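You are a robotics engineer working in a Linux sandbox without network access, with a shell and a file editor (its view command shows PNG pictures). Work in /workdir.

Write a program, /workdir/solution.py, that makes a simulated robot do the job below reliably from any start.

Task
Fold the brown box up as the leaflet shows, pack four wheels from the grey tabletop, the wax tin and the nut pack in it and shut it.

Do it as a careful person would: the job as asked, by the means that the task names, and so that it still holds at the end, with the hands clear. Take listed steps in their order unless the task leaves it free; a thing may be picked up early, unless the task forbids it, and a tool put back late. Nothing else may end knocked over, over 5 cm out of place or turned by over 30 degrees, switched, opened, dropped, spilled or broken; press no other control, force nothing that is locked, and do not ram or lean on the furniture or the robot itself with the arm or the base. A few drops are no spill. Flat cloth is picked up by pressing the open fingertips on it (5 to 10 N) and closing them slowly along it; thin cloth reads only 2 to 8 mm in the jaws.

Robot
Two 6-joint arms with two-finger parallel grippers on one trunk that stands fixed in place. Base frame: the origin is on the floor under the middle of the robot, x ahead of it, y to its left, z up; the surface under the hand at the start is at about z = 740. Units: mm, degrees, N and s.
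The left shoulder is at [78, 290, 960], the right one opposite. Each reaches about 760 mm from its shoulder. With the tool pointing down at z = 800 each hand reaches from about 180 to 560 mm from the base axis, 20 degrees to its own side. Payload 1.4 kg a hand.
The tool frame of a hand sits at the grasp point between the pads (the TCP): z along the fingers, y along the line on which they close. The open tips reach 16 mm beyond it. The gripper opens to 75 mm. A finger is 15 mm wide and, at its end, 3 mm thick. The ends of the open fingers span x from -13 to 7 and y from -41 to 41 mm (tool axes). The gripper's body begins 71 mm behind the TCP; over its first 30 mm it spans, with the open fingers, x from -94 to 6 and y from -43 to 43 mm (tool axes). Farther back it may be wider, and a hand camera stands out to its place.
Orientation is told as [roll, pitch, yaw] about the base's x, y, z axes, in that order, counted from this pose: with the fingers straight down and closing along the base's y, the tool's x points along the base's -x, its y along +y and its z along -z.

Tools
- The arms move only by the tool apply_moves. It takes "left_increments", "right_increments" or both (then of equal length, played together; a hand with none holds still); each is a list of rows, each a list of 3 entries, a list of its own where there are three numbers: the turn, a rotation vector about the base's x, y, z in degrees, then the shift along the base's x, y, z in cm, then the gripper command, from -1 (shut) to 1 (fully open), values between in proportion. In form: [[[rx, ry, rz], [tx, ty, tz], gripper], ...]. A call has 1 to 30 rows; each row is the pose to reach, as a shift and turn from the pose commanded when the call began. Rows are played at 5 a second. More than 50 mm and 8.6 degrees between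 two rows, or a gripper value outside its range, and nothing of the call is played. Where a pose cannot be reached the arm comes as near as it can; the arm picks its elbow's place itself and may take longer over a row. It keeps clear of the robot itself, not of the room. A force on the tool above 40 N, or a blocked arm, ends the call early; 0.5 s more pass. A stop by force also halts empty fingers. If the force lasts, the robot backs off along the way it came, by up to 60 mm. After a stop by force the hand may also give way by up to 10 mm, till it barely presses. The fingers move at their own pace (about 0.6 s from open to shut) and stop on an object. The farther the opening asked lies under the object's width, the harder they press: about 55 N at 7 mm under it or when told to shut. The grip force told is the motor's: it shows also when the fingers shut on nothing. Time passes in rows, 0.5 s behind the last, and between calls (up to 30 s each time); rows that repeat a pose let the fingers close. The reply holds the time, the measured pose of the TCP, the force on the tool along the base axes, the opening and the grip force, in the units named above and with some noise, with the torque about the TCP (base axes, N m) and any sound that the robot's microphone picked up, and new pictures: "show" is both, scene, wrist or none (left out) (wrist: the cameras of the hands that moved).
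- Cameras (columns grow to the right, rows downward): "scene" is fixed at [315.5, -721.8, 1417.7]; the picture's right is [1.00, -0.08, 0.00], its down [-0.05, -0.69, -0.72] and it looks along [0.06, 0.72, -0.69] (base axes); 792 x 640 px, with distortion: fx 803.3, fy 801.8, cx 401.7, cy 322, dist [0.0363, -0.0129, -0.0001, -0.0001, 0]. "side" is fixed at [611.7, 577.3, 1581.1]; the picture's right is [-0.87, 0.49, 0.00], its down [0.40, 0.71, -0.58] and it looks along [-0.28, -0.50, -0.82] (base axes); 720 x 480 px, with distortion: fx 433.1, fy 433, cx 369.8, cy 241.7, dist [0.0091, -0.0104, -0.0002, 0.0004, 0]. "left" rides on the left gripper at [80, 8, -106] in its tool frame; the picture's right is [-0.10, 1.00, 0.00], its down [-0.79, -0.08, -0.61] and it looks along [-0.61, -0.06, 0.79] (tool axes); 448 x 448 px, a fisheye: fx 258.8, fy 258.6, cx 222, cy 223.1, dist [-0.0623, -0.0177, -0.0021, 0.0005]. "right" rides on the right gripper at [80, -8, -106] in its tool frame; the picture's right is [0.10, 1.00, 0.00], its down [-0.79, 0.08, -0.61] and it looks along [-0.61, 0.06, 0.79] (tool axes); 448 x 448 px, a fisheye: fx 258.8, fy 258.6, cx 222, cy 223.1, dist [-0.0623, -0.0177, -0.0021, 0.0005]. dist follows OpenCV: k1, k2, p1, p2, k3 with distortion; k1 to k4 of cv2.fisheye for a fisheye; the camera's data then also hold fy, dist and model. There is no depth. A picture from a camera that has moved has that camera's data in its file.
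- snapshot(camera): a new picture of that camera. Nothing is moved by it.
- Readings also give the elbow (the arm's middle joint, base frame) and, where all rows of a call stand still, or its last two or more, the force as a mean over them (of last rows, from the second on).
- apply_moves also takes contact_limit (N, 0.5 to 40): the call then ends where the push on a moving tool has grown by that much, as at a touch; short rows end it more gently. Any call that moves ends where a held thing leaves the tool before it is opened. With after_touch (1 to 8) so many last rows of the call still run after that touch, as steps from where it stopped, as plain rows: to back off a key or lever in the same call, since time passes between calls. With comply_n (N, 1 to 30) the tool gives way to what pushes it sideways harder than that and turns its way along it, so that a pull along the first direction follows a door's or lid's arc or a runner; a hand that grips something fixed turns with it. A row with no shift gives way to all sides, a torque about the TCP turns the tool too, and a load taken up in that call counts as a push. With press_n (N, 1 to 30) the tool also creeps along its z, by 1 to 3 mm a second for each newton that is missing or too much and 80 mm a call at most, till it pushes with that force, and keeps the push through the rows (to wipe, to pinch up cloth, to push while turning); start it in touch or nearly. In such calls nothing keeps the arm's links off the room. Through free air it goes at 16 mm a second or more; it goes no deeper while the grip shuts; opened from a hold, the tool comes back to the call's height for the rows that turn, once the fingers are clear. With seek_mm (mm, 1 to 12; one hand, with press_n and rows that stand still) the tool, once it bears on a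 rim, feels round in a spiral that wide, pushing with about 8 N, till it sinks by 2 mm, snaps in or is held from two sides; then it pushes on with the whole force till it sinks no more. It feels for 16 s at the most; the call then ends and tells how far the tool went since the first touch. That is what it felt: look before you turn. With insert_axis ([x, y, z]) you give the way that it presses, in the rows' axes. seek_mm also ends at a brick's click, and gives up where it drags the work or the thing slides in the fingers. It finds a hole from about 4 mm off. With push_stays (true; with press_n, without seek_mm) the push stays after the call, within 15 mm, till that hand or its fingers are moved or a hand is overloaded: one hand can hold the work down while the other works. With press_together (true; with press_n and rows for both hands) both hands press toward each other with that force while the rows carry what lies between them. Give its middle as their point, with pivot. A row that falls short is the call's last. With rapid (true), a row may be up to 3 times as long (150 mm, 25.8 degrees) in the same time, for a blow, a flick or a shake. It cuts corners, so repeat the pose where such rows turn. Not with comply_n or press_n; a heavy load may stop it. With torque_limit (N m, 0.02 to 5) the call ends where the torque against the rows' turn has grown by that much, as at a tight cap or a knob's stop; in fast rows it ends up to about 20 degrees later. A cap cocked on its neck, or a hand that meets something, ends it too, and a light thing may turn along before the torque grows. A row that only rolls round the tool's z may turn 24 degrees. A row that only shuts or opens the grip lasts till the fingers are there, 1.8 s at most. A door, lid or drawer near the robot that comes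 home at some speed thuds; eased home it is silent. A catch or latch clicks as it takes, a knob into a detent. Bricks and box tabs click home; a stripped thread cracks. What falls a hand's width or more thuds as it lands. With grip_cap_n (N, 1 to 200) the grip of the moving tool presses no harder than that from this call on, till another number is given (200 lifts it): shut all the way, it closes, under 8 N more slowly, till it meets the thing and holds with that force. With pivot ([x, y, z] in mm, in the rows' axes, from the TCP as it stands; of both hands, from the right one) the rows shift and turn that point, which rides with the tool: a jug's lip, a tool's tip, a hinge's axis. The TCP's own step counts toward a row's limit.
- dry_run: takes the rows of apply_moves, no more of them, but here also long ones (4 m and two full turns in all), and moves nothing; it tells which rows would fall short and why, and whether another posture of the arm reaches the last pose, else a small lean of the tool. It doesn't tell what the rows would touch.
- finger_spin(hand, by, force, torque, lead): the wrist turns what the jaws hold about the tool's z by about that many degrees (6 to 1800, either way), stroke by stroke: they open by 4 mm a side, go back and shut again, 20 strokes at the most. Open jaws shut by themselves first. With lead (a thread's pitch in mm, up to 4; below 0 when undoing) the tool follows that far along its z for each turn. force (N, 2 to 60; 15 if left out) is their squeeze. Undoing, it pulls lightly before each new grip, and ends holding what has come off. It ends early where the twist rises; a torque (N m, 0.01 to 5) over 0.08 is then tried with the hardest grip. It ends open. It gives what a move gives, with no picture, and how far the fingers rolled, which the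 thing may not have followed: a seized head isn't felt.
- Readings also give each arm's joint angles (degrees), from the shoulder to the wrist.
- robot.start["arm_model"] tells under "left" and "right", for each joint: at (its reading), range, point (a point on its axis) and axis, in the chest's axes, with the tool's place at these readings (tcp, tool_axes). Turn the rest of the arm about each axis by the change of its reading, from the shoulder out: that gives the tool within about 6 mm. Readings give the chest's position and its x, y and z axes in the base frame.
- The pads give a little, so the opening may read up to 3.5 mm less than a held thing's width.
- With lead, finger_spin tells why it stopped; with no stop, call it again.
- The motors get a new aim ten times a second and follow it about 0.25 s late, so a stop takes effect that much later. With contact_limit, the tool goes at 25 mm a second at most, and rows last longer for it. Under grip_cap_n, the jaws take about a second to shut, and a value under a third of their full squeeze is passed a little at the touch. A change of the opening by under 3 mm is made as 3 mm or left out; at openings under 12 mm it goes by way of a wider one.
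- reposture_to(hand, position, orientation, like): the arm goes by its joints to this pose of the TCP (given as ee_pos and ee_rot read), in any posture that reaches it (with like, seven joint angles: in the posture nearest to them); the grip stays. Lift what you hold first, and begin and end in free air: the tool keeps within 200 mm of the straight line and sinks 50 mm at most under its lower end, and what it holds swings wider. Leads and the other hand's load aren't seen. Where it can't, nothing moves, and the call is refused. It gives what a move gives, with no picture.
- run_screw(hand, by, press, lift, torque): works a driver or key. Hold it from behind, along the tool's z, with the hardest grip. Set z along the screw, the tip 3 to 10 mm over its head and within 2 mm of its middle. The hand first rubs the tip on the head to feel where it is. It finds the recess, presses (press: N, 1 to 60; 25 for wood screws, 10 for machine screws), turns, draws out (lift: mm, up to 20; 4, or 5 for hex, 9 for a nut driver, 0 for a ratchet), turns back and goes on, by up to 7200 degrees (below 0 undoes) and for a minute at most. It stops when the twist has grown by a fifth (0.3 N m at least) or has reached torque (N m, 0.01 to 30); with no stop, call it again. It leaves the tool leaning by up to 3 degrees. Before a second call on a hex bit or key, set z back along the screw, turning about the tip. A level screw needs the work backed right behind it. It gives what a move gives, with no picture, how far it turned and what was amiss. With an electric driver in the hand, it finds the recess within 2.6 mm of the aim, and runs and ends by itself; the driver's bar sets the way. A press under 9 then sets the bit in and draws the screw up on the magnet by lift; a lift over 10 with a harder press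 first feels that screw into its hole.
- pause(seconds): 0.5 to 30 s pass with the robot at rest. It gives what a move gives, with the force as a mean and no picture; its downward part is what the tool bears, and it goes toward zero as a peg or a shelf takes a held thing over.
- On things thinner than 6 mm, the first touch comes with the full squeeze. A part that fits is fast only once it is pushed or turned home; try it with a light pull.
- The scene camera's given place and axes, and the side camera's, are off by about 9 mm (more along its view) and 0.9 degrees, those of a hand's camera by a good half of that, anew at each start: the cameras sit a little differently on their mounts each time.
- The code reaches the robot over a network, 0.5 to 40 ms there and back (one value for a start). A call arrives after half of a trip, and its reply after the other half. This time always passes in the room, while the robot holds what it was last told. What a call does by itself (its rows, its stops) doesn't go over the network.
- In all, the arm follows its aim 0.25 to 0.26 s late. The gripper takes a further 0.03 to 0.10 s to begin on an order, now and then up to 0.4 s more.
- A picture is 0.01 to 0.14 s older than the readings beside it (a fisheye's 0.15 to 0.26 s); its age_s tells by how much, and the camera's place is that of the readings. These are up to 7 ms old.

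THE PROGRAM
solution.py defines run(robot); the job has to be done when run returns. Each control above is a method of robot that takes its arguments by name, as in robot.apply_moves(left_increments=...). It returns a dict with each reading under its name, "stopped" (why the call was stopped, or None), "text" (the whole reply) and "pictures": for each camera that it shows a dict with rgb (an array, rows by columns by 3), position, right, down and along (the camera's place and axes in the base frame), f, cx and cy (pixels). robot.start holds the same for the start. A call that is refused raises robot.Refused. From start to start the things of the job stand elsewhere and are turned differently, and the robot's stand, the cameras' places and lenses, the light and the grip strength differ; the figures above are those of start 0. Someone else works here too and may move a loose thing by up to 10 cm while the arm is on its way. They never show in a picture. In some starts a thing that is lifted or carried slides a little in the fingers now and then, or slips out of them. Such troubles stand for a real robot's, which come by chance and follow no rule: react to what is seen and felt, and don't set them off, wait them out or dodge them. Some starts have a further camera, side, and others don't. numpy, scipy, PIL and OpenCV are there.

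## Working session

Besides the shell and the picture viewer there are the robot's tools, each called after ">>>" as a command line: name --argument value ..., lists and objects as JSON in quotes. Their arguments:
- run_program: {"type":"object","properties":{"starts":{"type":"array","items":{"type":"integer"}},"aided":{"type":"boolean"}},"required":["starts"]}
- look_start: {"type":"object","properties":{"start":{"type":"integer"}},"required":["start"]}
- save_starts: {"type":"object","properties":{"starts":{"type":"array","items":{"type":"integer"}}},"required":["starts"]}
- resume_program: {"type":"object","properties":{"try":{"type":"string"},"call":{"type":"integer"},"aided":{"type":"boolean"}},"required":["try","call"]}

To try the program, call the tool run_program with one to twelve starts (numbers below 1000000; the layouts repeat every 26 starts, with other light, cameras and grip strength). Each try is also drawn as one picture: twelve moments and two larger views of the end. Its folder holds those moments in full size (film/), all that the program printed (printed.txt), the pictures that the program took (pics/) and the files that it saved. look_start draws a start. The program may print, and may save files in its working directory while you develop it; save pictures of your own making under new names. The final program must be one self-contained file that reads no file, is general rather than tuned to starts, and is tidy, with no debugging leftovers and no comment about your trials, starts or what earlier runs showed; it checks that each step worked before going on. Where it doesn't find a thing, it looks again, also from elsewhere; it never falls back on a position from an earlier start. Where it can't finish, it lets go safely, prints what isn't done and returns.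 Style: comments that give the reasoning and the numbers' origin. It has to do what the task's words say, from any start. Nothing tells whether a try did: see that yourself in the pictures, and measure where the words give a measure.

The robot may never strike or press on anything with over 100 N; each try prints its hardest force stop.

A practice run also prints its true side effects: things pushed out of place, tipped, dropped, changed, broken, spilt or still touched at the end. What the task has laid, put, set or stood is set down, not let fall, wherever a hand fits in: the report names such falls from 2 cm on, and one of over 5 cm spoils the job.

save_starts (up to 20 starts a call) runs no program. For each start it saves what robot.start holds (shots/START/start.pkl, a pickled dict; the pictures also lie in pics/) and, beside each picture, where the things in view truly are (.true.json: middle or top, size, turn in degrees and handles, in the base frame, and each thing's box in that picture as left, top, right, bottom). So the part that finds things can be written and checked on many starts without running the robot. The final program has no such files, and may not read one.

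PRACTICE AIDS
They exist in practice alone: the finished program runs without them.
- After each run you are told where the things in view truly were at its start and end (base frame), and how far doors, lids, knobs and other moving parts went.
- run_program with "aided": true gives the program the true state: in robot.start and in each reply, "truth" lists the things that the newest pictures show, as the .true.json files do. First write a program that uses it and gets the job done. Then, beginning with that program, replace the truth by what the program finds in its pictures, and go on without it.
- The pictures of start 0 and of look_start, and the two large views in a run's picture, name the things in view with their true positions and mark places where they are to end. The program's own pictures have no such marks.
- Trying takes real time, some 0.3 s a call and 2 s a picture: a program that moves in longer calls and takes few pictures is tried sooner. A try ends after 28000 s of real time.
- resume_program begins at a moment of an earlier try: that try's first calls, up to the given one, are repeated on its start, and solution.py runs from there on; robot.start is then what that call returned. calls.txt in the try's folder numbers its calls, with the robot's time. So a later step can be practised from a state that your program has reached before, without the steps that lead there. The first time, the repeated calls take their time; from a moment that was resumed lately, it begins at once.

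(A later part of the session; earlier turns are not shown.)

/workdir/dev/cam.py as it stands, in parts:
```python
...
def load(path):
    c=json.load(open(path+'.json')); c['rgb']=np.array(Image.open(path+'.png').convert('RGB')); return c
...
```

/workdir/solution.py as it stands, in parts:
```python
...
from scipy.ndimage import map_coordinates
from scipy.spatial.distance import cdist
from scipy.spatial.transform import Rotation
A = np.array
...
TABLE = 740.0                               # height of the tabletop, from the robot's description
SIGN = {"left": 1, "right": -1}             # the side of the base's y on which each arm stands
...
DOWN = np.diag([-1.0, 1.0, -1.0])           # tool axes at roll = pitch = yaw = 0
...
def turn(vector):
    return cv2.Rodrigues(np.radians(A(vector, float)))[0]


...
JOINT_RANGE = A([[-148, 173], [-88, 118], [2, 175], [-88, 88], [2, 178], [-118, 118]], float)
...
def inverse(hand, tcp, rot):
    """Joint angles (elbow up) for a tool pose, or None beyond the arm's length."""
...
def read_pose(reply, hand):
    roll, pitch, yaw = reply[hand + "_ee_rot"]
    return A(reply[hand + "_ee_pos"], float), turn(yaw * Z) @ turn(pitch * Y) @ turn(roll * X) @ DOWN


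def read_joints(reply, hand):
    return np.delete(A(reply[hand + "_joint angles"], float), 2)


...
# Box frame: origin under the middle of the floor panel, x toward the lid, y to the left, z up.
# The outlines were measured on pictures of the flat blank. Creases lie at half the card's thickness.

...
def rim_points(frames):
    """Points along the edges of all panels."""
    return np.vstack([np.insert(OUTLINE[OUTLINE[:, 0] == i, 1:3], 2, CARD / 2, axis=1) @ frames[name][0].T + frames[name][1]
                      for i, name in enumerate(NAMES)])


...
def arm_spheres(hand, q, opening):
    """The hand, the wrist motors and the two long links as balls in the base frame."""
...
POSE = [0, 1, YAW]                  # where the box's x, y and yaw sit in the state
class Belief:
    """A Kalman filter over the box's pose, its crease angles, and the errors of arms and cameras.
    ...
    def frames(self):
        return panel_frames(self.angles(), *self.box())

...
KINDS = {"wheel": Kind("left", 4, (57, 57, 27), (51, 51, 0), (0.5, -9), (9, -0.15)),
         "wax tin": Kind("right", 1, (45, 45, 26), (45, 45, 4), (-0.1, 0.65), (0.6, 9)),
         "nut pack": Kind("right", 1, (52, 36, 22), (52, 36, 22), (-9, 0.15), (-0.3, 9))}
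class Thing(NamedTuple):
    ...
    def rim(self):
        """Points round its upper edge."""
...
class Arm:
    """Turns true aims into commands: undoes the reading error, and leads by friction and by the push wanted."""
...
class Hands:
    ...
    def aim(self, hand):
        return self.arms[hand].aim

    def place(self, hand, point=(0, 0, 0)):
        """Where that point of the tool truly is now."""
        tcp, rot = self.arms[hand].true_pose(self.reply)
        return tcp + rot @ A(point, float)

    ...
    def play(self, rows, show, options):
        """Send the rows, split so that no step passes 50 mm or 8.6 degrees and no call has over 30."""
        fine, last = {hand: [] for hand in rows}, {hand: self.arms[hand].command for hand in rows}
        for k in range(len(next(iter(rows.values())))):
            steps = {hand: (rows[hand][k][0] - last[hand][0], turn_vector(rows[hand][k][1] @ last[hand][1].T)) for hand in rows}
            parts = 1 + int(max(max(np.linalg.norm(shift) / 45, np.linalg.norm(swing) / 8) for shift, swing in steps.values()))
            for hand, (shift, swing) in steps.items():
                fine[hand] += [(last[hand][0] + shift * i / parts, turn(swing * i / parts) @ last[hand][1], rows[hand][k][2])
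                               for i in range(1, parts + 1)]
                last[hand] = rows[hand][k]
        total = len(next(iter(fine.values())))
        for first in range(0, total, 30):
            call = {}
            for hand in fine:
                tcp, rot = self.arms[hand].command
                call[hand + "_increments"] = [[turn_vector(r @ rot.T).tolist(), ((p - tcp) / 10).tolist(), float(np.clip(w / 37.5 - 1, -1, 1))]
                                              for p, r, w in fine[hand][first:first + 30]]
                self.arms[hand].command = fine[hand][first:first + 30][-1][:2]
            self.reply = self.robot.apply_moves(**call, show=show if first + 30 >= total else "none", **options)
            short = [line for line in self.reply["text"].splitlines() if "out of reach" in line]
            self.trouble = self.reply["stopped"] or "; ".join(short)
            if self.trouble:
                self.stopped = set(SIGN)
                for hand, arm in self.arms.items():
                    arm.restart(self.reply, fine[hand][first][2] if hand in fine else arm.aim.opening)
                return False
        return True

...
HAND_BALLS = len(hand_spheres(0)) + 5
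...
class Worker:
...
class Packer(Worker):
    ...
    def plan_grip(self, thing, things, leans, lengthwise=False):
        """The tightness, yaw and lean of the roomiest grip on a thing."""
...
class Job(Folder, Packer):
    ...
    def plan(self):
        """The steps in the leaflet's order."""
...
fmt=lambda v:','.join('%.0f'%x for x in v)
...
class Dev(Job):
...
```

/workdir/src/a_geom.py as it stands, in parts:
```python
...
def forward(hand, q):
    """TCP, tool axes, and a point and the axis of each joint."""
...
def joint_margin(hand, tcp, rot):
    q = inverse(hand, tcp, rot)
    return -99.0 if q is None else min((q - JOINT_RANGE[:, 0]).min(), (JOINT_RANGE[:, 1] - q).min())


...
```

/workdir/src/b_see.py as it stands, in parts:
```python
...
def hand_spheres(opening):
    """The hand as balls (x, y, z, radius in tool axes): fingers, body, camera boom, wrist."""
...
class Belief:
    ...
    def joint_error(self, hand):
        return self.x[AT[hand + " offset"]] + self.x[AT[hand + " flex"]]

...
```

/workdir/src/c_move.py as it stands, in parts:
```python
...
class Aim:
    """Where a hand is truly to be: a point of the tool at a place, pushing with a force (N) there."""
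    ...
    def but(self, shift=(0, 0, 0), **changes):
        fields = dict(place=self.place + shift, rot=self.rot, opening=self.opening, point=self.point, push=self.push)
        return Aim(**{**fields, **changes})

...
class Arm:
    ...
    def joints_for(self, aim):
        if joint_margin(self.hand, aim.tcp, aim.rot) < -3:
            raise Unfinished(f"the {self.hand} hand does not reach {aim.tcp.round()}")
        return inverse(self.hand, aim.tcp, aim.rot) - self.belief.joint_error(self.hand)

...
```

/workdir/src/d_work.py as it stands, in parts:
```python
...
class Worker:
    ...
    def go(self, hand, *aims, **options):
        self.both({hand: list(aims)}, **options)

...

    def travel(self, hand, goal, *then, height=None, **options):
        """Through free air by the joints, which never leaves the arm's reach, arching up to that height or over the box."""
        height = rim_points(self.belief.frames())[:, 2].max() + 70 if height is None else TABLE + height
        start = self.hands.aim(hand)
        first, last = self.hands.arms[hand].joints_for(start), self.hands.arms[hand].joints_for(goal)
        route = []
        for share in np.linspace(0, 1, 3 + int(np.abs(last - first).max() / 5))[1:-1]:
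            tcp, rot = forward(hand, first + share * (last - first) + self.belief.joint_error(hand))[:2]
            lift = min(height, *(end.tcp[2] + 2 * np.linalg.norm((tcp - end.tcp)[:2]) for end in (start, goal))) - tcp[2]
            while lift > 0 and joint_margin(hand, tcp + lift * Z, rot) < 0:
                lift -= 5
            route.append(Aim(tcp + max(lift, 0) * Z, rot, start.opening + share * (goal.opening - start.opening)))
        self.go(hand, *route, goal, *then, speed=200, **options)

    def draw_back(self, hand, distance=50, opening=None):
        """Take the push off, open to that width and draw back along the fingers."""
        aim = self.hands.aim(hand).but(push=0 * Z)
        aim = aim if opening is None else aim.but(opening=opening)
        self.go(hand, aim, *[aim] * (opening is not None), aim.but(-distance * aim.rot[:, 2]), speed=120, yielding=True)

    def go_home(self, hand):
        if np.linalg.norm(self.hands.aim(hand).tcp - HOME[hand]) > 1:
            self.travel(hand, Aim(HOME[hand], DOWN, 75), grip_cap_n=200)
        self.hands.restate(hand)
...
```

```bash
        self.touch("left", self.at((-HALF_X + CARD, 0, WALL + CARD), DOWN, 0, TIP - 3 * X, -26 * Z))
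        self.go("left", self.hands.aim("left"), rest=15)
        self.withdraw("left")

    # ----- the lid

    def flap_pinch(self, opening, wall, flap, tilt=20, push=(0, 0, 0)):
        """The right hand's fingers astride the flap's free edge; the push is given in the lid's axes."""
        along, across = A([-cos(tilt), sin(tilt), 0]), A([-sin(tilt), -cos(tilt), 0])
        folds = {"back wall": wall, "lid flap": flap}
        aim = self.at((303, -10, CARD / 2), np.c_[across, np.cross(along, across), along], opening, panel="lid flap", folds=folds)
        return aim.but(push=self.way(turn(-wall * Y) @ A(push, float)))

    def raise_lid(self):
        """Tipping the box lifts the lid's end to where it can be pinched. A pull along the lid keeps its
        own crease straight, so that only the back wall's folds."""
        self.take_box_to((365, 0, -80))
        lower = self.tip_box("left", -21, -HALF_X)
        edge = self.at((-HALF_X, 0, 0), DOWN, 0).place
        first = self.flap_pinch(75, -3, 12).turned(self.way(Y) * -21, edge)
        self.travel("right", first.but(-60 * first.rot[:, 2]), first, height=200)
        self.pinch("right", "lid flap")
        self.both({"left": lower[1:], "right": [self.flap_pinch(0, wall, 12).turned(self.way(Y) * (wall - 21), edge) for wall in (7, 14, 21)]})
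        self.bear_down()
        self.go("right", *[self.flap_pinch(0, wall, 18 - wall / 3, push=(4, 0, 1.8)) for wall in steps(21, 91)], speed=100, rest=25, yielding=True)
        self.go("right", *[self.flap_pinch(0, wall, 0) for wall in steps(91, 42)], speed=100, yielding=True)
        self.belief.assume_crease("back wall", 35, 5)
        self.belief.assume_crease("lid", 0, 3)
        self.belief.assume_crease("lid flap", 0, 5)
        self.withdraw("right", 50, 40)
        self.withdraw("left", 70, 35)

    def fold_wing(self, side):
        """The fingers come along the crease from the lid's free end, so that a roll of the wrist folds the wing."""
        s, name, tilt = SIGN[side], side + " lid wing", 10
        along, across = A([-cos(tilt), -s * sin(tilt), 0]), A([sin(tilt), -s * cos(tilt), 0])

        def astride(angle, opening, folds={"back wall": 55}):
            return self.at((247, s * 132, CARD / 2), np.c_[across, np.cross(along, across), along], opening, (6.7, 0, TIP[2]),
                           panel=name, angle=angle, folds=folds)

        self.take_box_to((490, -27, -112) if side == "right" else (450, -15, -127))
        self.bear_down()
        start = max(35, self.angle(name))
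        first = astride(start, 70, {}).but(rot=astride(start, 70, {"back wall": 53, "lid": 0}).rot)
        self.travel("right", first.but(-95 * first.rot[:, 2]), first, height=280)
        self.pinch("right", name, anchor=False)
        self.go("right", *[astride(angle, 0) for angle in steps(start, 160)], rest=40, yielding=True)
        self.go("right", *[astride(angle, 0) for angle in steps(160, 90)], yielding=True)
        self.belief.assume_crease(name, 90, 4)
        self.withdraw("right", 70, 30)
        self.withdraw("left", 70, 35)

    def fold_flap(self, most=125):
        self.take_box_to((385, -15, -75))
        self.bear_down()
        wall, start = self.angle("back wall"), max(5, self.angle("lid flap"))
        first = self.flap_pinch(50, wall, start, 40)
        self.travel("right", first.but(-60 * first.rot[:, 2]), first, height=280)
        self.pinch("right", "lid flap", anchor=False)
        self.go("right", *[self.flap_pinch(0, max(wall - angle / 3, 32), angle, 40) for angle in steps(start, most)], rest=20, yielding=True)
        self.go("right", *[self.flap_pinch(0, wall, 0.56 * most, 40)], yielding=True)
        self.belief.assume_crease("lid flap", 0.57 * most, 5)
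        self.withdraw("right", 60, 30)
        self.withdraw("left", 70, 35)

    def move_box(self, pose):
        """With the fingers' ends above what lies in the box."""
        self.hold_front(True, -30, 33)
        self.carry_box("left", pose)
        self.withdraw("left", 60, 35)

    def shut_lid(self):
        def shoehorn(lean):
            return self.at((-HALF_X - CARD / 2, -45, WALL + CARD), tool_axes(180, (-lean, 0)), 30, (-7, 0, TIP[2]), (0, 0, -20))

        def on_lid(wall, lid, force, gap=0):
            aim = self.at((131.3 + 75, 55, -gap), DOWN, 0, TIP - 3 * X, (0, 0, force), "lid", lid, {"back wall": wall})
            return aim.but(rot=self.way(turn(12 * Z) @ tool_axes(90, (np.interp(wall + lid, [33, 90, 180], [78, 52, 25]), 0))))

        self.touch("left", shoehorn(35))
        wall, lid = self.angle("back wall"), self.angle("lid")
        first = on_lid(wall, lid, 0, 15)
        self.travel("right", first.but(-90 * first.rot[:, 2]), first, height=110)
        self.go("right", *[on_lid(wall + share * (90 - wall), lid, 2.7 * share) for share in steps(0, 1, 0.17)])
        self.follow("right", [on_lid(90, angle, min(4.5, 2.5 + angle / 15)) for angle in (15, 30, 40, 48, 56, 63) if angle > lid], most=9, hold=None)
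        self.go("left", *map(shoehorn, (25, 15, 5, -2)), rest=2)
        self.follow("right", [on_lid(90, 74, 5)], most=9, hold=None)
        self.go("right", on_lid(90, 80, 7))
        self.go("left", shoehorn(15), shoehorn(35))
        self.go("left", shoehorn(35).but(self.way([-25, 0, 12]), push=0 * Z))
        self.withdraw("left", 40)
        self.go("right", on_lid(90, 90, 14), rest=25)
        self.belief.assume_crease("back wall", 88, 3)
        self.belief.assume_crease("lid", 92, 3)
        self.belief.assume_crease("lid flap", 88, 2)
        self.withdraw("right", 60)
E
cat > src/g_job.py <<'E'


# ---------------------------------------------------------------- the job

PACKING_PLACE = (370, -20, -40)     # the lid points away from both hands' ways into the box
SHUTTING_PLACE = (425, -25, -116)   # the front wall faces the left hand and the lid the right


class Job(Folder, Packer):
    def attempt(self, step, done, creases=(), tries=4):
        """Do a step, which begins and ends with the hands clear, and look. Do it again while it isn't done."""
        for _ in range(tries):
            if done():
                return
            try:
                step()
            except Unfinished as trouble:
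                self.recover(trouble)
            self.observe(SIGN, creases)
        if not done():
            raise Unfinished(f"it did not work in {tries} tries")

    def fold(self, step, least):
        """A step that is to leave these creases folded by at least so much."""
        self.attempt(step, lambda: all(self.angle(name) >= angle for name, angle in least.items()), list(least))

    def bring(self, pose):
        self.attempt(lambda: self.move_box(pose), lambda: self.is_near(pose))

    def plan(self):
        """The steps in the leaflet's order."""
        yield "find the flat box", self.survey
        yield "make room for folding", self.clear_table
        yield "slide the flat box into place", lambda: self.attempt(self.drag_blank, lambda: self.is_near(WORK_PLACE))
        yield "fold the right side up", lambda: self.fold(self.fold_right_side, {"right side": 72, "right back ear": -20})
        yield "fold the left side up", lambda: self.fold(self.fold_left_side, {"left side": 72})
        for side in ("right", "left"):
            yield f"fold the {side} front ear in", lambda side=side: self.fold(lambda: self.fold_ear(side, "front"), {side + " front ear": 70})
        yield "fold and lock the front wall", lambda: self.fold(self.fold_front_wall, {"front wall": 80, "wall top": 60, "inner wall": 60})
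        for side in ("right", "left"):
            yield f"fold the {side} back ear in", lambda side=side: self.fold(lambda: self.fold_ear(side, "back"), {side + " back ear": 70})
        yield "raise the back wall and the lid", lambda: self.fold(self.raise_lid, {"back wall": 22})
        for side in ("right", "left"):
            yield f"fold the {side} wing", lambda side=side: self.fold(lambda: self.fold_wing(side), {side + " lid wing": 78})
        yield "fold the lid's flap", lambda: self.fold(self.fold_flap, {"lid flap": 55})
        yield "turn the box for packing", lambda: self.bring(PACKING_PLACE)
        yield "pack the wheels, the wax tin and the nut pack", self.pack
        yield "turn the box for shutting", lambda: self.bring(SHUTTING_PLACE)
        yield "shut the lid", lambda: self.fold(self.shut_lid, {"back wall": 80, "lid": 80})
E
cat > dev/dbg.py <<'E'

# ======== dev helpers
import pickle, time, sys, traceback
np.set_printoptions(precision=1, suppress=True, linewidth=200)
SHORT={'right side':'sR','left side':'sL','right front ear':'feR','left front ear':'feL','right back ear':'beR','left back ear':'beL','front wall':'F','wall top':'T','inner wall':'I','back wall':'B','lid':'L','right lid wing':'wR','left lid wing':'wL','lid flap':'fl'}
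def finger_edges(opening):
    behind = np.arange(0, 66, 1.5); thick = np.interp(behind, [0, 25, 65], [3, 6.5, 23])
    return np.vstack([np.c_[x + 0 * behind, s * (opening / 2 + y * thick), TIP[2] - behind] for x in (6.7, -13 - behind) for y in (0, 1) for s in (1, -1)])
def truth(reply):
    out={}
    for t in reply.get('truth',[]):
        if t['name']=='brown box': out['box']=(*t['centre'],(t['yaw']+270)%360-180,t['tilt'])
        elif 'now' in t: out[t['name'][10:]]=t['now']
    T={t['name'][10:]:t for t in reply.get('truth',[])}
    if 'box' in out and not out['box'][4] and 'back wall' not in out:
        Q=turn(out['box'][3]*Z); o=A(out['box'][:3]); loc=lambda p:(A(p)-o)@Q-[81.5,0,.5]
        if 'lid' in T: p=loc(T['lid']['pivot']); out['back wall']=np.degrees(np.arctan2(p[2],p[0]))
    return out
def tstr(reply):
    return ' '.join('%s=%s'%(SHORT.get(k,k), ('%.0f'%v) if k!='box' else ','.join('%.0f'%a for a in v)) for k,v in truth(reply).items() if k=='box' or abs(v)>=1.5 and not(k in QUIET and abs(v-90)<8))
def odd(r):
    return [l[:200] for l in r['text'].split('\n') if l.strip() and not l.startswith(('time','left_','right_','left joints','right joints','chest','truth')) and 'png' not in l and 'icture' not in l]
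fmt=lambda v:','.join('%.0f'%x for x in v)
FAKE=False; QUIET=(); STATE=None; TRACE={}; STOP=None
SKIP=('go','roll','pinch','travel','draw_back','braced','follow','both','touch','withdraw','go_home','look_from','<lambda>','<listcomp>')
class Spy:
    "passes calls on; keeps the newest truth and counts the calls"
    def __init__(s,robot): s.r=robot; s.start=robot.start; s.Refused=robot.Refused; s.t={}; s.things=[]; s.when=None
    def __getattr__(s,name):
        def call(**kw):
            r=getattr(s.r,name)(**kw)
            if r.get('pictures') and r.get('truth'):
                s.t.update(truth(r)); s.things=[t for t in r['truth'] if t['name'] in KINDS]
            return r
        return call
class Dev(Job):
    trace=0
    def __init__(s,robot,state=None):
        robot=robot if FAKE else Spy(robot)
        Job.__init__(s,robot); s.r=robot; s.b=s.belief; s.h=s.hands; s.n=0
        if state:
            s.b.__dict__.update(state['b']); s.__dict__.update(state.get('j',{})); s.h.stopped=set(state.get('stopped',()))
            for h in SIGN:
                a=s.h.arms[h]; a.command,a.joints,a.lead,d=state[h]; a.aim=Aim(**d)
    def state(s):
        return {'b':s.b.__dict__,'stopped':s.h.stopped,'j':{k:v for k,v in s.__dict__.items() if k not in('r','b','h','belief','hands','trace','n')},**{h:(a.command,a.joints,a.lead,a.aim.__dict__) for h,a in s.h.arms.items()}}
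    def save(s,name):
        if FAKE: return
        s.h.reply=s.r.pause(seconds=0.5); pickle.dump(s.state(),open(name+'.pkl','wb')); print('SAVED',name,'t',s.h.reply['time'])
    def rep(s,h,tag=''):
        Q,o=s.b.box(); a=s.h.aim(h); r=s.h.reply
        print(tag,h[0],fmt((a.place-o)@Q),'d',fmt((s.h.place(h,a.point)-a.place)@Q),'F',fmt(A(r[h+'_ft_force'])@Q),'w%.0f'%r[h+'_opening'],tstr(r) if r['pictures'] else '', *odd(r))
    def log(s):
        s.n+=1; pickle.dump((s.b.__dict__,s.h.reply),open('log%02d.pkl'%s.n,'wb'))
    def both(s,paths,**kw):
        f=sys._getframe(1)
        while f.f_code.co_name in SKIP: f=f.f_back
        trace=TRACE.get(f.f_code.co_name,s.trace)
        if trace>1 and kw.get('show','none')=='none': kw['show']='scene' if trace==2 else 'both'
        err=None
        try: Job.both(s,paths,**kw)
        except Unfinished as e: err=e
        if FAKE:
            s.r.report(s,paths,f)
            if err: raise err
            return
        if trace>1: s.log()
        if trace or err or odd(s.h.reply):
            for h in list(paths)[:1 if trace else 2]: s.rep(h,'  %d %s:%d'%(s.n,f.f_code.co_name[:10],f.f_lineno))
        if err: raise err
    def go_home(s,hand):
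        stopped=hand in s.h.stopped
        if stopped and not FAKE:
            s.h.stopped.remove(hand); Job.go_home(s,hand); s.h.stopped.add(hand); m=s.miss(hand)
            if np.linalg.norm(m)>3: print('  resync',hand,m)
        Job.go_home(s,hand)
    def observe(s,*a,**k):
        x=s.b.x.copy(); before=s.b.angles()
        if not FAKE: s.r.t={}; s.h.reply={**s.h.reply,'pictures':{}}
        track=s.b.track
        def spy(views,*aa,**kk):
            if not FAKE:
                s.n+=1; pickle.dump((dict(x=s.b.x,cov=s.b.cov),[{k:v for k,v in w.__dict__.items() if k in('name','picture','joints','opening','mount')} for w in views],s.b.table_colours,s.r.t),open('obs%02d.pkl'%s.n,'wb'))
                return track(views,*aa,**kk)
            return 1
        s.b.track=spy
        try: sh=Job.observe(s,*a,**k)
        finally: del s.b.track
        if FAKE: return sh
        t=s.r.t; an=s.b.angles()
        print(' ',s.n,'OBS',fmt(x[POSE]),'->',fmt(s.b.x[POSE]),'err',s.b.x[POSE]-A(t['box'])[[0,1,3]] if 'box' in t else None,'%.0f%%'%(100*sh),
              ' '.join('%s=%.0f/%s'%(SHORT[k],an[k],'%.0f'%t[k] if k in t else '?') for k in an if (k in t and abs(t[k]-an[k])>4) or abs(before[k]-an[k])>4 or k in (a[1] if len(a)>1 else ())))
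        return sh
    def pick(s,thing,things,*a):
        if not FAKE: print('  pick',thing.name,fmt(thing.place[:2]),fmt(s.plan_grip(thing,things,*a)))
        return Job.pick(s,thing,things,*a)
    def set_down(s,hand,aim):
        short=Job.set_down(s,hand,aim)
        if not FAKE and s.r.things:
            t=min(s.r.things,key=lambda t:np.linalg.norm(A(t['centre'][:2])-aim.place[:2]))
            print('  set',t['name'],fmt(aim.place[:2]),'err',fmt(A(t['centre'][:2])-aim.place[:2]),'z',t['centre'][2],'tilt',t['tilt'],'short %.1f'%short,'slid',fmt(aim.point-gripping(Z,0,20,0).point))
        return short
def run(robot):
    d=Dev(robot,STATE); first=STATE['j']['stage'] if STATE else 0; t0=time.time()
    for i,(name,step) in enumerate(d.plan()):
        if i<first: continue
        if STOP is not None and i>=STOP: break
        d.stage=i
        if i>first: d.save('s%d'%i)
        print('== %d %s (real %.0f)'%(i,name,time.time()-t0))
        try: step()
        except Unfinished as e:
            print('FAILED',name,e); d.let_go(); return
        except Exception:
            traceback.print_exc(file=sys.stdout); print('FAILED',name); return
        if i==0 and not FAKE: print('  box',d.b.x[POSE],'true',d.r.t.get('box'),'errors',d.b.joint_error('left'),d.b.joint_error('right'))
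    d.stage=i+(STOP is None); d.save('s%d'%d.stage); print('ALL DONE')
E
cat > mk.sh <<'E'
#!/bin/bash
# mk.sh 'python settings' [RUN STATE] : build solution.py for dev; with RUN/STATE embeds that state and prints the call to resume from
cat src/[a-y]_*.py dev/dbg.py > solution.py
if [ -f "$1" ]; then cat "$1" >> solution.py; else echo "$1" >> solution.py; fi
if [ -n "$2" ]; then
python3 - "$2" "$3" <<'P'
import sys,glob,base64,re
run=sorted(glob.glob('runs/%s*'%sys.argv[1]))[0]
open('solution.py','a').write('\nimport base64\nSTATE=pickle.loads(base64.b64decode(%r))\n'%base64.b64encode(open(f'{run}/{sys.argv[2]}.pkl','rb').read()))
t=re.search(r'SAVED %s t ([\d.]+)'%sys.argv[2],open(run+'/printed.txt').read()).group(1)
print(run,t,[l[:60] for l in open(run+'/calls.txt') if re.search(r'\b%s\b'%re.escape(t),l[:40])])
P
fi
python3 -m py_compile solution.py
E
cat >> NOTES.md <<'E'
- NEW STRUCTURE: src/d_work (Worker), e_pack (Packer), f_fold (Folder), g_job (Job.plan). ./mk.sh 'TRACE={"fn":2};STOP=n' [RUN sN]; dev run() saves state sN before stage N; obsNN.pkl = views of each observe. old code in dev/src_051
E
./mk.sh 'STOP=3'
```

```text
(no output)
```

```bash
cd /workdir && cat > dev/fake.py <<'E'
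# kinematic stand-in: python3 dev/fake.py STARTS [first last] [-v]   (runs src on true layouts; reports tight clearances)
import sys,types,os,glob,json,pickle
sol=types.ModuleType('s'); exec(compile(open('solution.py').read(),'solution.py','exec'),sol.__dict__)
globals().update({k:v for k,v in sol.__dict__.items() if not k.startswith('__')}); sol.FAKE=True
class Fake:
    def __init__(s,st):
        s.c={h:read_pose(st,h) for h in SIGN}; s.w={h:75 for h in SIGN}; s.t=0; s.m={}; s.start=s.reply(); s.calls=0; s.d=None; s.seen=set()
    def reply(s):
        r={'time':s.t,'stopped':None,'text':'','pictures':{}}
        for h,(p,R) in s.c.items():
            q=inverse(h,p,R)
            r.update({h+'_ee_pos':p,h+'_ee_rot':Rotation.from_matrix(R@DOWN.T).as_euler('xyz',degrees=True),h+'_opening':max(s.w[h],2),h+'_ft_force':[0,0,0],h+'_joint angles':np.insert(q if q is not None else np.zeros(6),2,0)})
        return r
    def pause(s,seconds): s.t+=seconds; return s.reply()
    def apply_moves(s,show=None,**kw):
        c0=dict(s.c); inc={h:kw[h+'_increments'] for h in SIGN if h+'_increments' in kw}; s.calls+=1
        f=sys._getframe(1); names=[]
        while f: names.append(f.f_code.co_name); f=f.f_back
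        free='travel' in names; rim=rim_points(s.d.b.frames())
        for k in range(len(next(iter(inc.values())))):
            for h,rows in inc.items():
                r,t,g=rows[k]; s.c[h]=(c0[h][0]+10*A(t),turn(r)@c0[h][1]); s.w[h]=(g+1)*37.5
            s.t+=.2; B={}
            for h in SIGN:
                q=inverse(h,*s.c[h])
                if q is None: s.m['reach']=-99; continue
                B[h]=arm_spheres(h,q,s.w[h])
                if h in inc:
                    b=B[h]; n=HAND_BALLS
                    s.low('joint',min((q-JOINT_RANGE[:,0]).min(),(JOINT_RANGE[:,1]-q).min())); s.low('elbow',q[2]-20)
                    s.low('body',(np.hypot(np.maximum(b[:n,0]-163,0),np.maximum(b[:n,2]-850,0))-b[:n,3]).min())
                    s.low('table',(b[b[:,3]>12,2]-b[b[:,3]>12,3]).min()-740)
                    s.low('easel',(np.maximum(np.interp(b[:,1],[30,130,400],[600,550,490])+.3*(b[:,2]-740)-b[:,0],30-b[:,1])-b[:,3]).min())
                    if free: s.low('box',(cdist(rim,b[:,:3])-b[:,3]).min())
                    if THINGS and s.d.stage not in(1,15): s.low('things',(cdist(np.vstack([t.rim() for t in THINGS]),b[:,:3])-b[:,3]).min())
            if len(B)==2: s.low('hands',(cdist(B['left'][:,:3],B['right'][:,:3])-B['left'][:,3:]-B['right'][:,3]).min())
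        s.t+=.5; return s.reply()
    def low(s,k,v): s.m[k]=min(s.m.get(k,1e9),v)
    def report(s,d,paths,f):
        lim=dict(joint=4,elbow=12,body=10,table=8,easel=0,hands=18,reach=0,box=3,things=8)
        bad={k:round(v) for k,v in s.m.items() if v<lim[k] or '-v' in sys.argv}
        if bad: print('    %s:%d'%(f.f_code.co_name,f.f_lineno),list(paths),bad)
        s.m={}
sol.Arm.force_for=lambda s,m:np.zeros(3)
sol.Worker.miss=lambda s,h:np.zeros(3)
sol.Hands.look=lambda s,names:[types.SimpleNamespace(name=n) for n in names]
sol.Belief.fit=lambda s,v:[1]; sol.Belief.measure_fingertips=lambda s,v:1; sol.find_things=lambda *a:[]
def track(s,*a,**k):
    if k.get('distance',0)>200: s.x[POSE]=BOX
    return 1
sol.Belief.track=track
sol.Packer.sight=lambda s,v:list(THINGS)
def opening(s,h):
    L=sys._getframe(1).f_locals
    return L['thickness'] if 'thickness' in L else L['size'][1] if 'size' in L else 50
sol.Worker.opening=opening
pick=sol.Packer.pick
def mypick(s,thing,things,*a):
    g=s.plan_grip(thing,things,*a); r=pick(s,thing,things,*a); s.held=thing,r; s.txt='%s %s %s'%(thing.name,fmt(thing.place[:2]),fmt(g[:3])); return r
sol.Packer.pick=mypick; sd=sol.Packer.set_down
def mysd(s,hand,aim):
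    t,(lean,tw)=s.held; yaw=np.degrees(np.arctan2(-aim.rot[0,1],aim.rot[1,1]))
    THINGS[[i for i,o in enumerate(THINGS) if o is t][0]]=Thing(t.name,aim.place,yaw-tw,1); print('  ',s.txt,'->',fmt(aim.place[:2]),'%.0f'%yaw); return sd(s,hand,aim)
sol.Packer.set_down=mysd
args=[a for a in sys.argv[1:] if a!='-v']
for start in eval(args[0]):
    T={}
    for f in glob.glob(f'shots/{start}/pics/*.true.json'):
        for t in json.load(open(f))['things']:
            if 'centre' in t and 'moves' not in t: T[(t['name'],tuple(t['centre']))]=t
    THINGS=[Thing(n,A([*c[:2],TABLE]),t['yaw'],1) for (n,c),t in T.items() if n in KINDS]
    BOX=[[*c[:2],t['yaw']+90] for (n,c),t in T.items() if n=='brown box'][0]
    r=Fake(pickle.load(open(f'shots/{start}/start.pkl','rb'))); d=r.d=sol.Dev(r); print('start',start,BOX)
    for i,(name,step) in enumerate(d.plan()):
        d.stage=i
        if len(args)>1 and i>int(args[1]): break
        if len(args)==1: print(' ==',i,name,'t=%.0f calls=%d'%(r.t,r.calls))
        try: step()
        except Unfinished as e: print('FAILED',name,e); break
    print(' t=%.0f calls=%d'%(r.t,r.calls))
E
time python3 dev/fake.py '[0]'
```

```text
start 0 [312.0, -48.0, 0.0]
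 == 0 find the flat box t=0 calls=0
 == 1 make room for folding t=30 calls=11
   wheel 390,189 1,340,20 -> 450,240 -9
   wheel 309,181 1,320,20 -> 310,380 33
   wax tin 334,-263 1,10,20 -> 330,-410 -22
   nut pack 447,-338 1,34,20 -> 390,-430 8
 == 2 slide the flat box into place t=118 calls=59
 == 3 fold the right side up t=142 calls=70
    press:1186 ['left'] {'table': -2}
    lift_back_ear:1308 ['right'] {'box': 2}
 == 4 fold the left side up t=221 calls=103
 == 5 fold the right front ear in t=276 calls=125
 == 6 fold the left front ear in t=314 calls=140
 == 7 fold and lock the front wall t=352 calls=155
    roll_front_wall:1441 ['left'] {'table': -6}
    roll_front_wall:1442 ['left'] {'table': 6}
 == 8 fold the right back ear in t=441 calls=201
 == 9 fold the left back ear in t=509 calls=227
 == 10 raise the back wall and the lid t=549 calls=242
    hold_front:1260 ['left'] {'body': 9}
    raise_lid:1471 ['right'] {'joint': 3}
    bear_down:1276 ['left'] {'body': -4}
    raise_lid:1481 ['left'] {'body': 2}
 == 11 fold the right wing t=635 calls=275
    look_at:965 ['right'] {'hands': 17}
    bear_down:1276 ['left'] {'table': 0}
    fold_wing:1502 ['left'] {'joint': 4}
 == 12 fold the left wing t=704 calls=298
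    fold_wing:1496 ['right'] {'joint': 3}
 == 13 fold the lid's flap t=766 calls=320
    bear_down:1276 ['left'] {'body': 8}
 == 14 turn the box for packing t=824 calls=341
 == 15 pack the wheels, the wax tin and the nut pack t=850 calls=352
   wheel 450,240 1,350,20 -> 360,-88 -40
   wheel 378,307 1,0,20 -> 308,-44 -40
   wheel 310,380 1,40,20 -> 435,1 -40
   wheel 267,294 1,300,20 -> 383,45 -40
    pack_one:1140 ['right'] {'box': 0}
   wax tin 330,-410 1,340,20 -> 349,-3 50
    pack_one:1140 ['right'] {'box': -5}
   nut pack 390,-430 2,-82,20 -> 398,-43 50
 == 16 turn the box for shutting t=996 calls=421
    hold_front:1259 ['left'] {'things': 5}
    carry_box:1233 ['left'] {'things': -3}
    move_box:1521 ['left'] {'joint': 2}
 == 17 shut the lid t=1023 calls=432
    shut_lid:1531 ['left'] {'table': 3}
    shut_lid:1534 ['right'] {'box': 2}
    shut_lid:1537 ['left'] {'things': 7}
    shut_lid:1540 ['left'] {'table': -5}
    shut_lid:1541 ['left'] {'easel': 0}
    shut_lid:1542 ['left'] {'easel': -3}
 t=1074 calls=457
real	0m14.034s
user	0m13.632s
sys	0m0.135s
```

```bash
cd /workdir && python3 - <<'E'
s=open('src/d_work.py').read()
old=s[s.index("    def travel("):s.index("    def draw_back(")]
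new='''    def travel(self, hand, goal, *then, height=None, **options):
        """Through free air by the joints, which never leaves the arm's reach. The way arches over the whole box,
        or else up to the height given and as much more as keeps the hand off the card."""
        card, start = rim_points(self.belief.frames()), self.hands.aim(hand)
        height = card[:, 2].max() + 70 if height is None else TABLE + height

        def gap(aim):
            balls = hand_spheres(aim.opening)
            return (cdist(card, balls[:, :3] @ aim.rot.T + aim.tcp) - balls[:, 3]).min()

        first, last = self.hands.arms[hand].joints_for(start), self.hands.arms[hand].joints_for(goal)
        route, room = [], min(40, gap(start), gap(goal))
        for share in np.linspace(0, 1, 3 + int(np.abs(last - first).max() / 5))[1:-1]:
            tcp, rot = forward(hand, first + share * (last - first) + self.belief.joint_error(hand))[:2]
            aim = Aim(tcp, rot, start.opening + share * (goal.opening - start.opening))
            lift = max(0, min(height, *(end.tcp[2] + 2 * np.linalg.norm((tcp - end.tcp)[:2]) for end in (start, goal))) - tcp[2])
            lift += next((more for more in range(0, 130, 10) if gap(aim.but((lift + more) * Z)) >= room - 3), 0)
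            while lift > 0 and joint_margin(hand, tcp + lift * Z, rot) < 0:
                lift = max(0, lift - 5)
            route.append(aim.but(lift * Z))
        self.go(hand, *route, goal, *then, speed=200, **options)

'''
open('src/d_work.py','w').write(s.replace(old,new))
E
./mk.sh 'STOP=3'; (python3 dev/fake.py 'range(13)' 2 > dev/o1.txt &  python3 dev/fake.py 'range(13,26)' 2 > dev/o2.txt; wait); cat dev/o1.txt dev/o2.txt | grep -v ' t=' | tr '\n' ';' | sed 's/;start/\nstart/g; s/  */ /g'
```

```text
start 0 [312.0, -48.0, 0.0]; wheel 390,189 1,340,20 -> 450,240 -9; wheel 309,181 1,320,20 -> 310,380 33; wax tin 334,-263 1,10,20 -> 330,-410 -22; nut pack 447,-338 1,34,20 -> 390,-430 8
start 1 [322.0, -38.0, 9.0]; wheel 465,195 1,350,20 -> 430,240 -9; wheel 313,191 1,320,20 -> 310,240 -43; wax tin 403,-371 1,350,20 -> 390,-410 -18; nut pack 600,-276 1,356,20 -> 290,-410 64; nut pack 290,-410 2,-116,20 -> 290,-410 64; nut pack 290,-410 2,64,20 -> 290,-410 64; nut pack 290,-410 2,64,20 -> 290,-410 64; nut pack 290,-410 2,64,20 -> 290,-410 64; nut pack 290,-410 2,64,20 -> 290,-410 64; nut pack 290,-410 2,64,20 -> 290,-410 64; nut pack 290,-410 2,64,20 -> 290,-410 64; nut pack 290,-410 2,64,20 -> 290,-410 64; nut pack 290,-410 2,64,20 -> 290,-410 64; nut pack 290,-410 2,64,20 -> 290,-410 64;FAILED make room for folding the table could not be cleared for folding
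start 2 [391.0, -73.0, -10.0]; wheel 338,185 1,340,20 -> 330,240 -13; pick:1076 ['left'] {'body': 7}; pick:1077 ['left'] {'body': 6}; wheel 236,221 21,270,20 -> 290,320 50; pick:1067 ['left'] {'body': -8}; pick:1076 ['left'] {'body': -14}; pick:1077 ['left'] {'body': -14}; pick:1080 ['left'] {'body': -9}; pick:1081 ['left'] {'body': 1}; wheel 209,109 74,270,20 -> 390,320 3; wax tin 295,-365 1,310,20 -> 290,-410 -56
start 3 [352.0, -44.0, -14.0]; wheel 429,179 1,340,20 -> 430,240 -9; wheel 318,186 1,330,20 -> 330,240 -13; nut pack 401,-328 1,370,20 -> 390,-410 -18; pick:1076 ['right'] {'body': 2}; pick:1077 ['right'] {'body': 1}; wax tin 230,-290 33,90,20 -> 290,-410 -56
start 4 [436.0, -60.0, 14.0]; wheel 383,159 1,340,20 -> 410,240 -10; wheel 264,158 1,290,20 -> 290,340 55; wax tin 424,-329 1,0,20 -> 390,-410 -18; nut pack 291,-322 2,279,20 -> 290,-410 64; nut pack 290,-410 2,-116,20 -> 290,-410 64; nut pack 290,-410 2,64,20 -> 290,-410 64; nut pack 290,-410 2,64,20 -> 290,-410 64; nut pack 290,-410 2,64,20 -> 290,-410 64; nut pack 290,-410 2,64,20 -> 290,-410 64; nut pack 290,-410 2,64,20 -> 290,-410 64; nut pack 290,-410 2,64,20 -> 290,-410 64; nut pack 290,-410 2,64,20 -> 290,-410 64; nut pack 290,-410 2,64,20 -> 290,-410 64; nut pack 290,-410 2,64,20 -> 290,-410 64;FAILED make room for folding the table could not be cleared for folding
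start 5 [439.0, 23.0, -8.0]; survey:986 ['left', 'right'] {'joint': 3}; pick:1067 ['left'] {'easel': -18}; pick:1076 ['left'] {'easel': -25}; pick:1077 ['left'] {'easel': -35}; pick:1080 ['left'] {'easel': -35}; pick:1081 ['left'] {'easel': -31}; wheel 518,416 13,0,32 -> 450,400 14; wax tin 409,-253 1,10,20 -> 390,-410 -18; nut pack 629,-227 2,40,32 -> 290,-410 64; nut pack 290,-410 2,64,20 -> 290,-410 64; nut pack 290,-410 2,64,20 -> 290,-410 64; nut pack 290,-410 2,64,20 -> 290,-410 64; nut pack 290,-410 2,64,20 -> 290,-410 64; nut pack 290,-410 2,64,20 -> 290,-410 64; nut pack 290,-410 2,64,20 -> 290,-410 64; nut pack 290,-410 2,64,20 -> 290,-410 64; nut pack 290,-410 2,64,20 -> 290,-410 64; nut pack 290,-410 2,64,20 -> 290,-410 64; nut pack 290,-410 2,64,20 -> 290,-410 64;FAILED make room for folding the table could not be cleared for folding
start 6 [414.0, -73.0, 12.0]; wheel 358,221 1,350,20 -> 350,240 -12; wheel 486,187 1,0,20 -> 450,240 -9; wheel 281,165 1,300,20 -> 290,320 50; wax tin 450,-332 1,0,20 -> 390,-410 -18; nut pack 586,-312 1,336,20 -> 290,-410 64; nut pack 290,-410 2,-116,20 -> 290,-410 64; nut pack 290,-410 2,64,20 -> 290,-410 64; nut pack 290,-410 2,64,20 -> 290,-410 64; nut pack 290,-410 2,64,20 -> 290,-410 64; nut pack 290,-410 2,64,20 -> 290,-410 64; nut pack 290,-410 2,64,20 -> 290,-410 64; nut pack 290,-410 2,64,20 -> 290,-410 64; nut pack 290,-410 2,64,20 -> 290,-410 64; nut pack 290,-410 2,64,20 -> 290,-410 64; nut pack 290,-410 2,64,20 -> 290,-410 64;FAILED make room for folding the table could not be cleared for folding
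start 7 [331.0, -49.0, -15.0]; wheel 419,194 1,340,20 -> 390,380 14; wheel 298,186 1,310,20 -> 290,380 49; nut pack 389,-294 1,372,20 -> 390,-410 72; wax tin 299,-267 1,50,20 -> 290,-410 -56
start 8 [381.0, 33.0, -24.0]; wheel 518,223 4,10,32 -> 390,380 14; wax tin 410,-370 1,350,20 -> 390,-410 -18; nut pack 346,-250 1,8,20 -> 290,-410 64; nut pack 290,-410 2,64,20 -> 290,-410 64; nut pack 290,-410 2,64,20 -> 290,-410 64; nut pack 290,-410 2,64,20 -> 290,-410 64; nut pack 290,-410 2,64,20 -> 290,-410 64; nut pack 290,-410 2,64,20 -> 290,-410 64; nut pack 290,-410 2,64,20 -> 290,-410 64; nut pack 290,-410 2,64,20 -> 290,-410 64; nut pack 290,-410 2,64,20 -> 290,-410 64; nut pack 290,-410 2,64,20 -> 290,-410 64; nut pack 290,-410 2,64,20 -> 290,-410 64;FAILED make room for folding the table could not be cleared for folding
start 9 [359.0, -108.0, -24.0]; wheel 395,110 1,330,20 -> 290,240 -60; wheel 506,192 2,0,32 -> 450,340 6; pick:1067 ['left'] {'elbow': 12}; pick:1077 ['left'] {'easel': -8}; pick:1080 ['left'] {'easel': -4}; pick:1081 ['left'] {'elbow': 12}; park:1105 ['left'] {'easel': -16}; wheel 587,22 6,10,32 -> 350,340 8; nut pack 491,-391 1,335,20 -> 390,-410 -18; wax tin 314,-350 1,330,20 -> 290,-410 -56
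start 10 [379.0, -74.0, -13.0]; wheel 415,145 1,340,20 -> 450,320 3; pick:1076 ['left'] {'body': 8}; pick:1077 ['left'] {'body': 8}; wheel 237,154 18,270,20 -> 310,360 43; wax tin 539,-361 1,350,20 -> 390,-410 -18; nut pack 277,-376 1,284,20 -> 290,-410 64; nut pack 290,-410 2,64,20 -> 290,-410 64; nut pack 290,-410 2,64,20 -> 290,-410 64; nut pack 290,-410 2,64,20 -> 290,-410 64; nut pack 290,-410 2,64,20 -> 290,-410 64; nut pack 290,-410 2,64,20 -> 290,-410 64; nut pack 290,-410 2,64,20 -> 290,-410 64; nut pack 290,-410 2,64,20 -> 290,-410 64; nut pack 290,-410 2,64,20 -> 290,-410 64; nut pack 290,-410 2,64,20 -> 290,-410 64; nut pack 290,-410 2,64,20 -> 290,-410 64;FAILED make room for folding the table could not be cleared for folding
start 11 [392.0, 13.0, 3.0]; pick:1067 ['left'] {'easel': -1}; pick:1076 ['left'] {'easel': -8}; pick:1077 ['left'] {'easel': -18}; pick:1080 ['left'] {'easel': -18}; pick:1081 ['left'] {'easel': -13}; wheel 532,248 9,10,32 -> 330,320 34; wax tin 378,-293 1,0,20 -> 370,-410 -20; nut pack 493,-237 1,328,20 -> 290,-430 61; nut pack 290,-430 2,-119,20 -> 290,-430 61; nut pack 290,-430 2,61,20 -> 290,-430 61; nut pack 290,-430 2,61,20 -> 290,-430 61; nut pack 290,-430 2,61,20 -> 290,-430 61; nut pack 290,-430 2,61,20 -> 290,-430 61; nut pack 290,-430 2,61,20 -> 290,-430 61; nut pack 290,-430 2,61,20 -> 290,-430 61; nut pack 290,-430 2,61,20 -> 290,-430 61; nut pack 290,-430 2,61,20 -> 290,-430 61; nut pack 290,-430 2,61,20 -> 290,-430 61;FAILED make room for folding the table could not be cleared for folding
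start 12 [305.0, -173.0, -4.0]; wheel 440,60 1,330,20 -> 430,280 -3; wheel 399,193 1,340,20 -> 350,240 -12; wheel 306,40 1,310,20 -> 290,320 50; wheel 253,171 1,290,20 -> 370,360 11; nut pack 486,-402 1,17,20 -> 290,-410 -56
start 13 [401.0, -60.0, -17.0]; wheel 463,153 1,350,20 -> 370,240 -11; pick:1067 ['left'] {'easel': -4}; pick:1076 ['left'] {'easel': -13}; pick:1077 ['left'] {'easel': -23}; pick:1080 ['left'] {'easel': -26}; pick:1081 ['left'] {'easel': -19}; park:1105 ['left'] {'easel': -1}; wheel 563,141 10,20,32 -> 450,320 3; pick:1067 ['left'] {'easel': -46}; pick:1076 ['left'] {'easel': -54}; pick:1077 ['left'] {'easel': -64}; pick:1080 ['left'] {'easel': -63}; pick:1081 ['left'] {'easel': -58}; park:1105 ['left'] {'easel': -32}; wheel 578,245 20,10,32 -> 410,400 16; wax tin 531,-391 1,350,20 -> 390,-410 -18; nut pack 640,-337 2,379,32 -> 290,-410 64; nut pack 290,-410 2,-116,20 -> 290,-410 64; nut pack 290,-410 2,64,20 -> 290,-410 64; nut pack 290,-410 2,64,20 -> 290,-410 64; nut pack 290,-410 2,64,20 -> 290,-410 64; nut pack 290,-410 2,64,20 -> 290,-410 64; nut pack 290,-410 2,64,20 -> 290,-410 64; nut pack 290,-410 2,64,20 -> 290,-410 64; nut pack 290,-410 2,64,20 -> 290,-410 64; nut pack 290,-410 2,64,20 -> 290,-410 64; nut pack 290,-410 2,64,20 -> 290,-410 64;FAILED make room for folding the table could not be cleared for folding
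start 14 [385.0, -47.0, 3.0]; wheel 429,190 1,340,20 -> 450,240 -9; wheel 254,176 1,290,20 -> 290,380 49; wax tin 265,-263 1,70,20 -> 390,-410 -18; nut pack 306,-368 2,67,20 -> 290,-410 -56
start 15 [314.0, -47.0, 12.0]; wheel 465,195 1,350,20 -> 450,380 12; wheel 317,185 1,330,20 -> 310,240 -43; wax tin 373,-273 1,0,20 -> 370,-410 -20; nut pack 593,-316 1,20,20 -> 290,-430 -59
start 16 [301.0, -27.0, -16.0]; wheel 355,201 1,340,20 -> 290,380 49; wheel 458,186 1,340,20 -> 450,240 -9; wax tin 410,-340 1,350,20 -> 390,-410 -18; nut pack 493,-322 1,39,20 -> 290,-410 -56
start 17 [313.0, -52.0, -4.0]; wheel 466,158 1,340,20 -> 450,240 -9; wheel 347,165 1,330,20 -> 290,320 50; wax tin 321,-308 1,330,20 -> 330,-410 -22; nut pack 429,-270 1,320,20 -> 390,-430 8
start 18 [318.0, -8.0, 1.0]; wheel 265,203 1,290,20 -> 370,240 -11; nut pack 397,-317 1,361,20 -> 390,-410 72; wax tin 308,-276 1,40,20 -> 290,-410 -56
start 19 [355.0, 39.0, 6.0]; pick:1076 ['left'] {'easel': -6}; pick:1077 ['left'] {'easel': -16}; pick:1080 ['left'] {'easel': -11}; wheel 515,245 8,350,32 -> 350,400 19; wax tin 368,-288 1,0,20 -> 370,-410 -20; nut pack 428,-179 1,338,20 -> 290,-430 61; nut pack 290,-430 2,61,20 -> 290,-430 61; nut pack 290,-430 2,61,20 -> 290,-430 61; nut pack 290,-430 2,61,20 -> 290,-430 61; nut pack 290,-430 2,61,20 -> 290,-430 61; nut pack 290,-430 2,61,20 -> 290,-430 61; nut pack 290,-430 2,61,20 -> 290,-430 61; nut pack 290,-430 2,61,20 -> 290,-430 61; nut pack 290,-430 2,61,20 -> 290,-430 61; nut pack 290,-430 2,61,20 -> 290,-430 61; nut pack 290,-430 2,61,20 -> 290,-430 61;FAILED make room for folding the table could not be cleared for folding
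start 20 [399.0, -23.0, -17.0]; wheel 442,192 1,340,20 -> 450,240 -9; pick:1067 ['left'] {'easel': 0}; pick:1076 ['left'] {'easel': -8}; pick:1077 ['left'] {'easel': -18}; pick:1080 ['left'] {'easel': -18}; pick:1081 ['left'] {'easel': -12}; wheel 550,170 9,10,32 -> 450,360 9; pick:1067 ['left'] {'easel': -18}; pick:1076 ['left'] {'easel': -26}; pick:1077 ['left'] {'easel': -36}; pick:1080 ['left'] {'easel': -35}; pick:1081 ['left'] {'easel': -30}; wheel 542,283 13,10,32 -> 370,400 18; wax tin 620,-297 1,0,20 -> 390,-410 -18; nut pack 481,-293 1,400,20 -> 290,-410 64; nut pack 290,-410 2,-116,20 -> 290,-410 64; nut pack 290,-410 2,64,20 -> 290,-410 64; nut pack 290,-410 2,64,20 -> 290,-410 64; nut pack 290,-410 2,64,20 -> 290,-410 64; nut pack 290,-410 2,64,20 -> 290,-410 64; nut pack 290,-410 2,64,20 -> 290,-410 64; nut pack 290,-410 2,64,20 -> 290,-410 64; nut pack 290,-410 2,64,20 -> 290,-410 64; nut pack 290,-410 2,64,20 -> 290,-410 64; nut pack 290,-410 2,64,20 -> 290,-410 64;FAILED make room for folding the table could not be cleared for folding
start 21 [349.0, -30.0, -17.0]; wheel 415,195 1,340,20 -> 410,240 -10; wheel 325,192 1,320,20 -> 350,400 19; nut pack 457,-285 1,33,20 -> 390,-410 72; wax tin 259,-272 2,70,20 -> 290,-410 -56
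start 22 [453.0, -149.0, -13.0]; wheel 442,207 1,350,20 -> 430,240 -9; wheel 358,82 1,320,20 -> 330,240 -13; park:1105 ['left'] {'easel': -1}; wheel 530,73 1,30,20 -> 450,340 6; pick:1077 ['left'] {'easel': -9}; pick:1080 ['left'] {'easel': -9}; pick:1081 ['left'] {'easel': -4}; wheel 530,217 7,10,32 -> 350,340 8; wax tin 348,-372 1,350,20 -> 330,-410 -22
start 23 [374.0, 26.0, -32.0]; pick:1067 ['left'] {'easel': -6}; pick:1076 ['left'] {'easel': -13}; pick:1077 ['left'] {'easel': -23}; pick:1080 ['left'] {'easel': -22}; pick:1081 ['left'] {'easel': -18}; wheel 519,330 10,10,32 -> 370,400 18; wax tin 595,-299 1,0,20 -> 370,-430 -23; nut pack 446,-372 1,333,20 -> 290,-410 64; nut pack 290,-410 2,64,20 -> 290,-410 64; nut pack 290,-410 2,64,20 -> 290,-410 64; nut pack 290,-410 2,64,20 -> 290,-410 64; nut pack 290,-410 2,64,20 -> 290,-410 64; nut pack 290,-410 2,64,20 -> 290,-410 64; nut pack 290,-410 2,64,20 -> 290,-410 64; nut pack 290,-410 2,64,20 -> 290,-410 64; nut pack 290,-410 2,64,20 -> 290,-410 64; nut pack 290,-410 2,64,20 -> 290,-410 64; nut pack 290,-410 2,64,20 -> 290,-410 64;FAILED make room for folding the table could not be cleared for folding
start 24 [340.0, -43.0, 7.0]; wheel 414,187 1,340,20 -> 410,240 -10; wheel 318,181 1,330,20 -> 310,240 -43; wax tin 570,-275 1,0,20 -> 390,-430 -22; nut pack 399,-339 1,3,20 -> 290,-410 64; nut pack 290,-410 2,64,20 -> 290,-410 64; nut pack 290,-410 2,64,20 -> 290,-410 64; nut pack 290,-410 2,64,20 -> 290,-410 64; nut pack 290,-410 2,64,20 -> 290,-410 64; nut pack 290,-410 2,64,20 -> 290,-410 64; nut pack 290,-410 2,64,20 -> 290,-410 64; nut pack 290,-410 2,64,20 -> 290,-410 64; nut pack 290,-410 2,64,20 -> 290,-410 64; nut pack 290,-410 2,64,20 -> 290,-410 64; nut pack 290,-410 2,64,20 -> 290,-410 64;FAILED make room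 for folding the table could not be cleared for folding
start 25 [392.0, -140.0, 0.0]; wheel 424,177 1,340,20 -> 430,240 -9; wheel 332,116 1,330,20 -> 350,300 -0; wheel 304,223 1,320,20 -> 290,240 -75; pick:1076 ['left'] {'body': 2}; pick:1077 ['left'] {'body': 1}; wheel 230,88 32,270,20 -> 290,380 49; wax tin 337,-345 1,320,20 -> 330,-410 -22; nut pack 583,-344 1,317,20 -> 390,-430 8;
```

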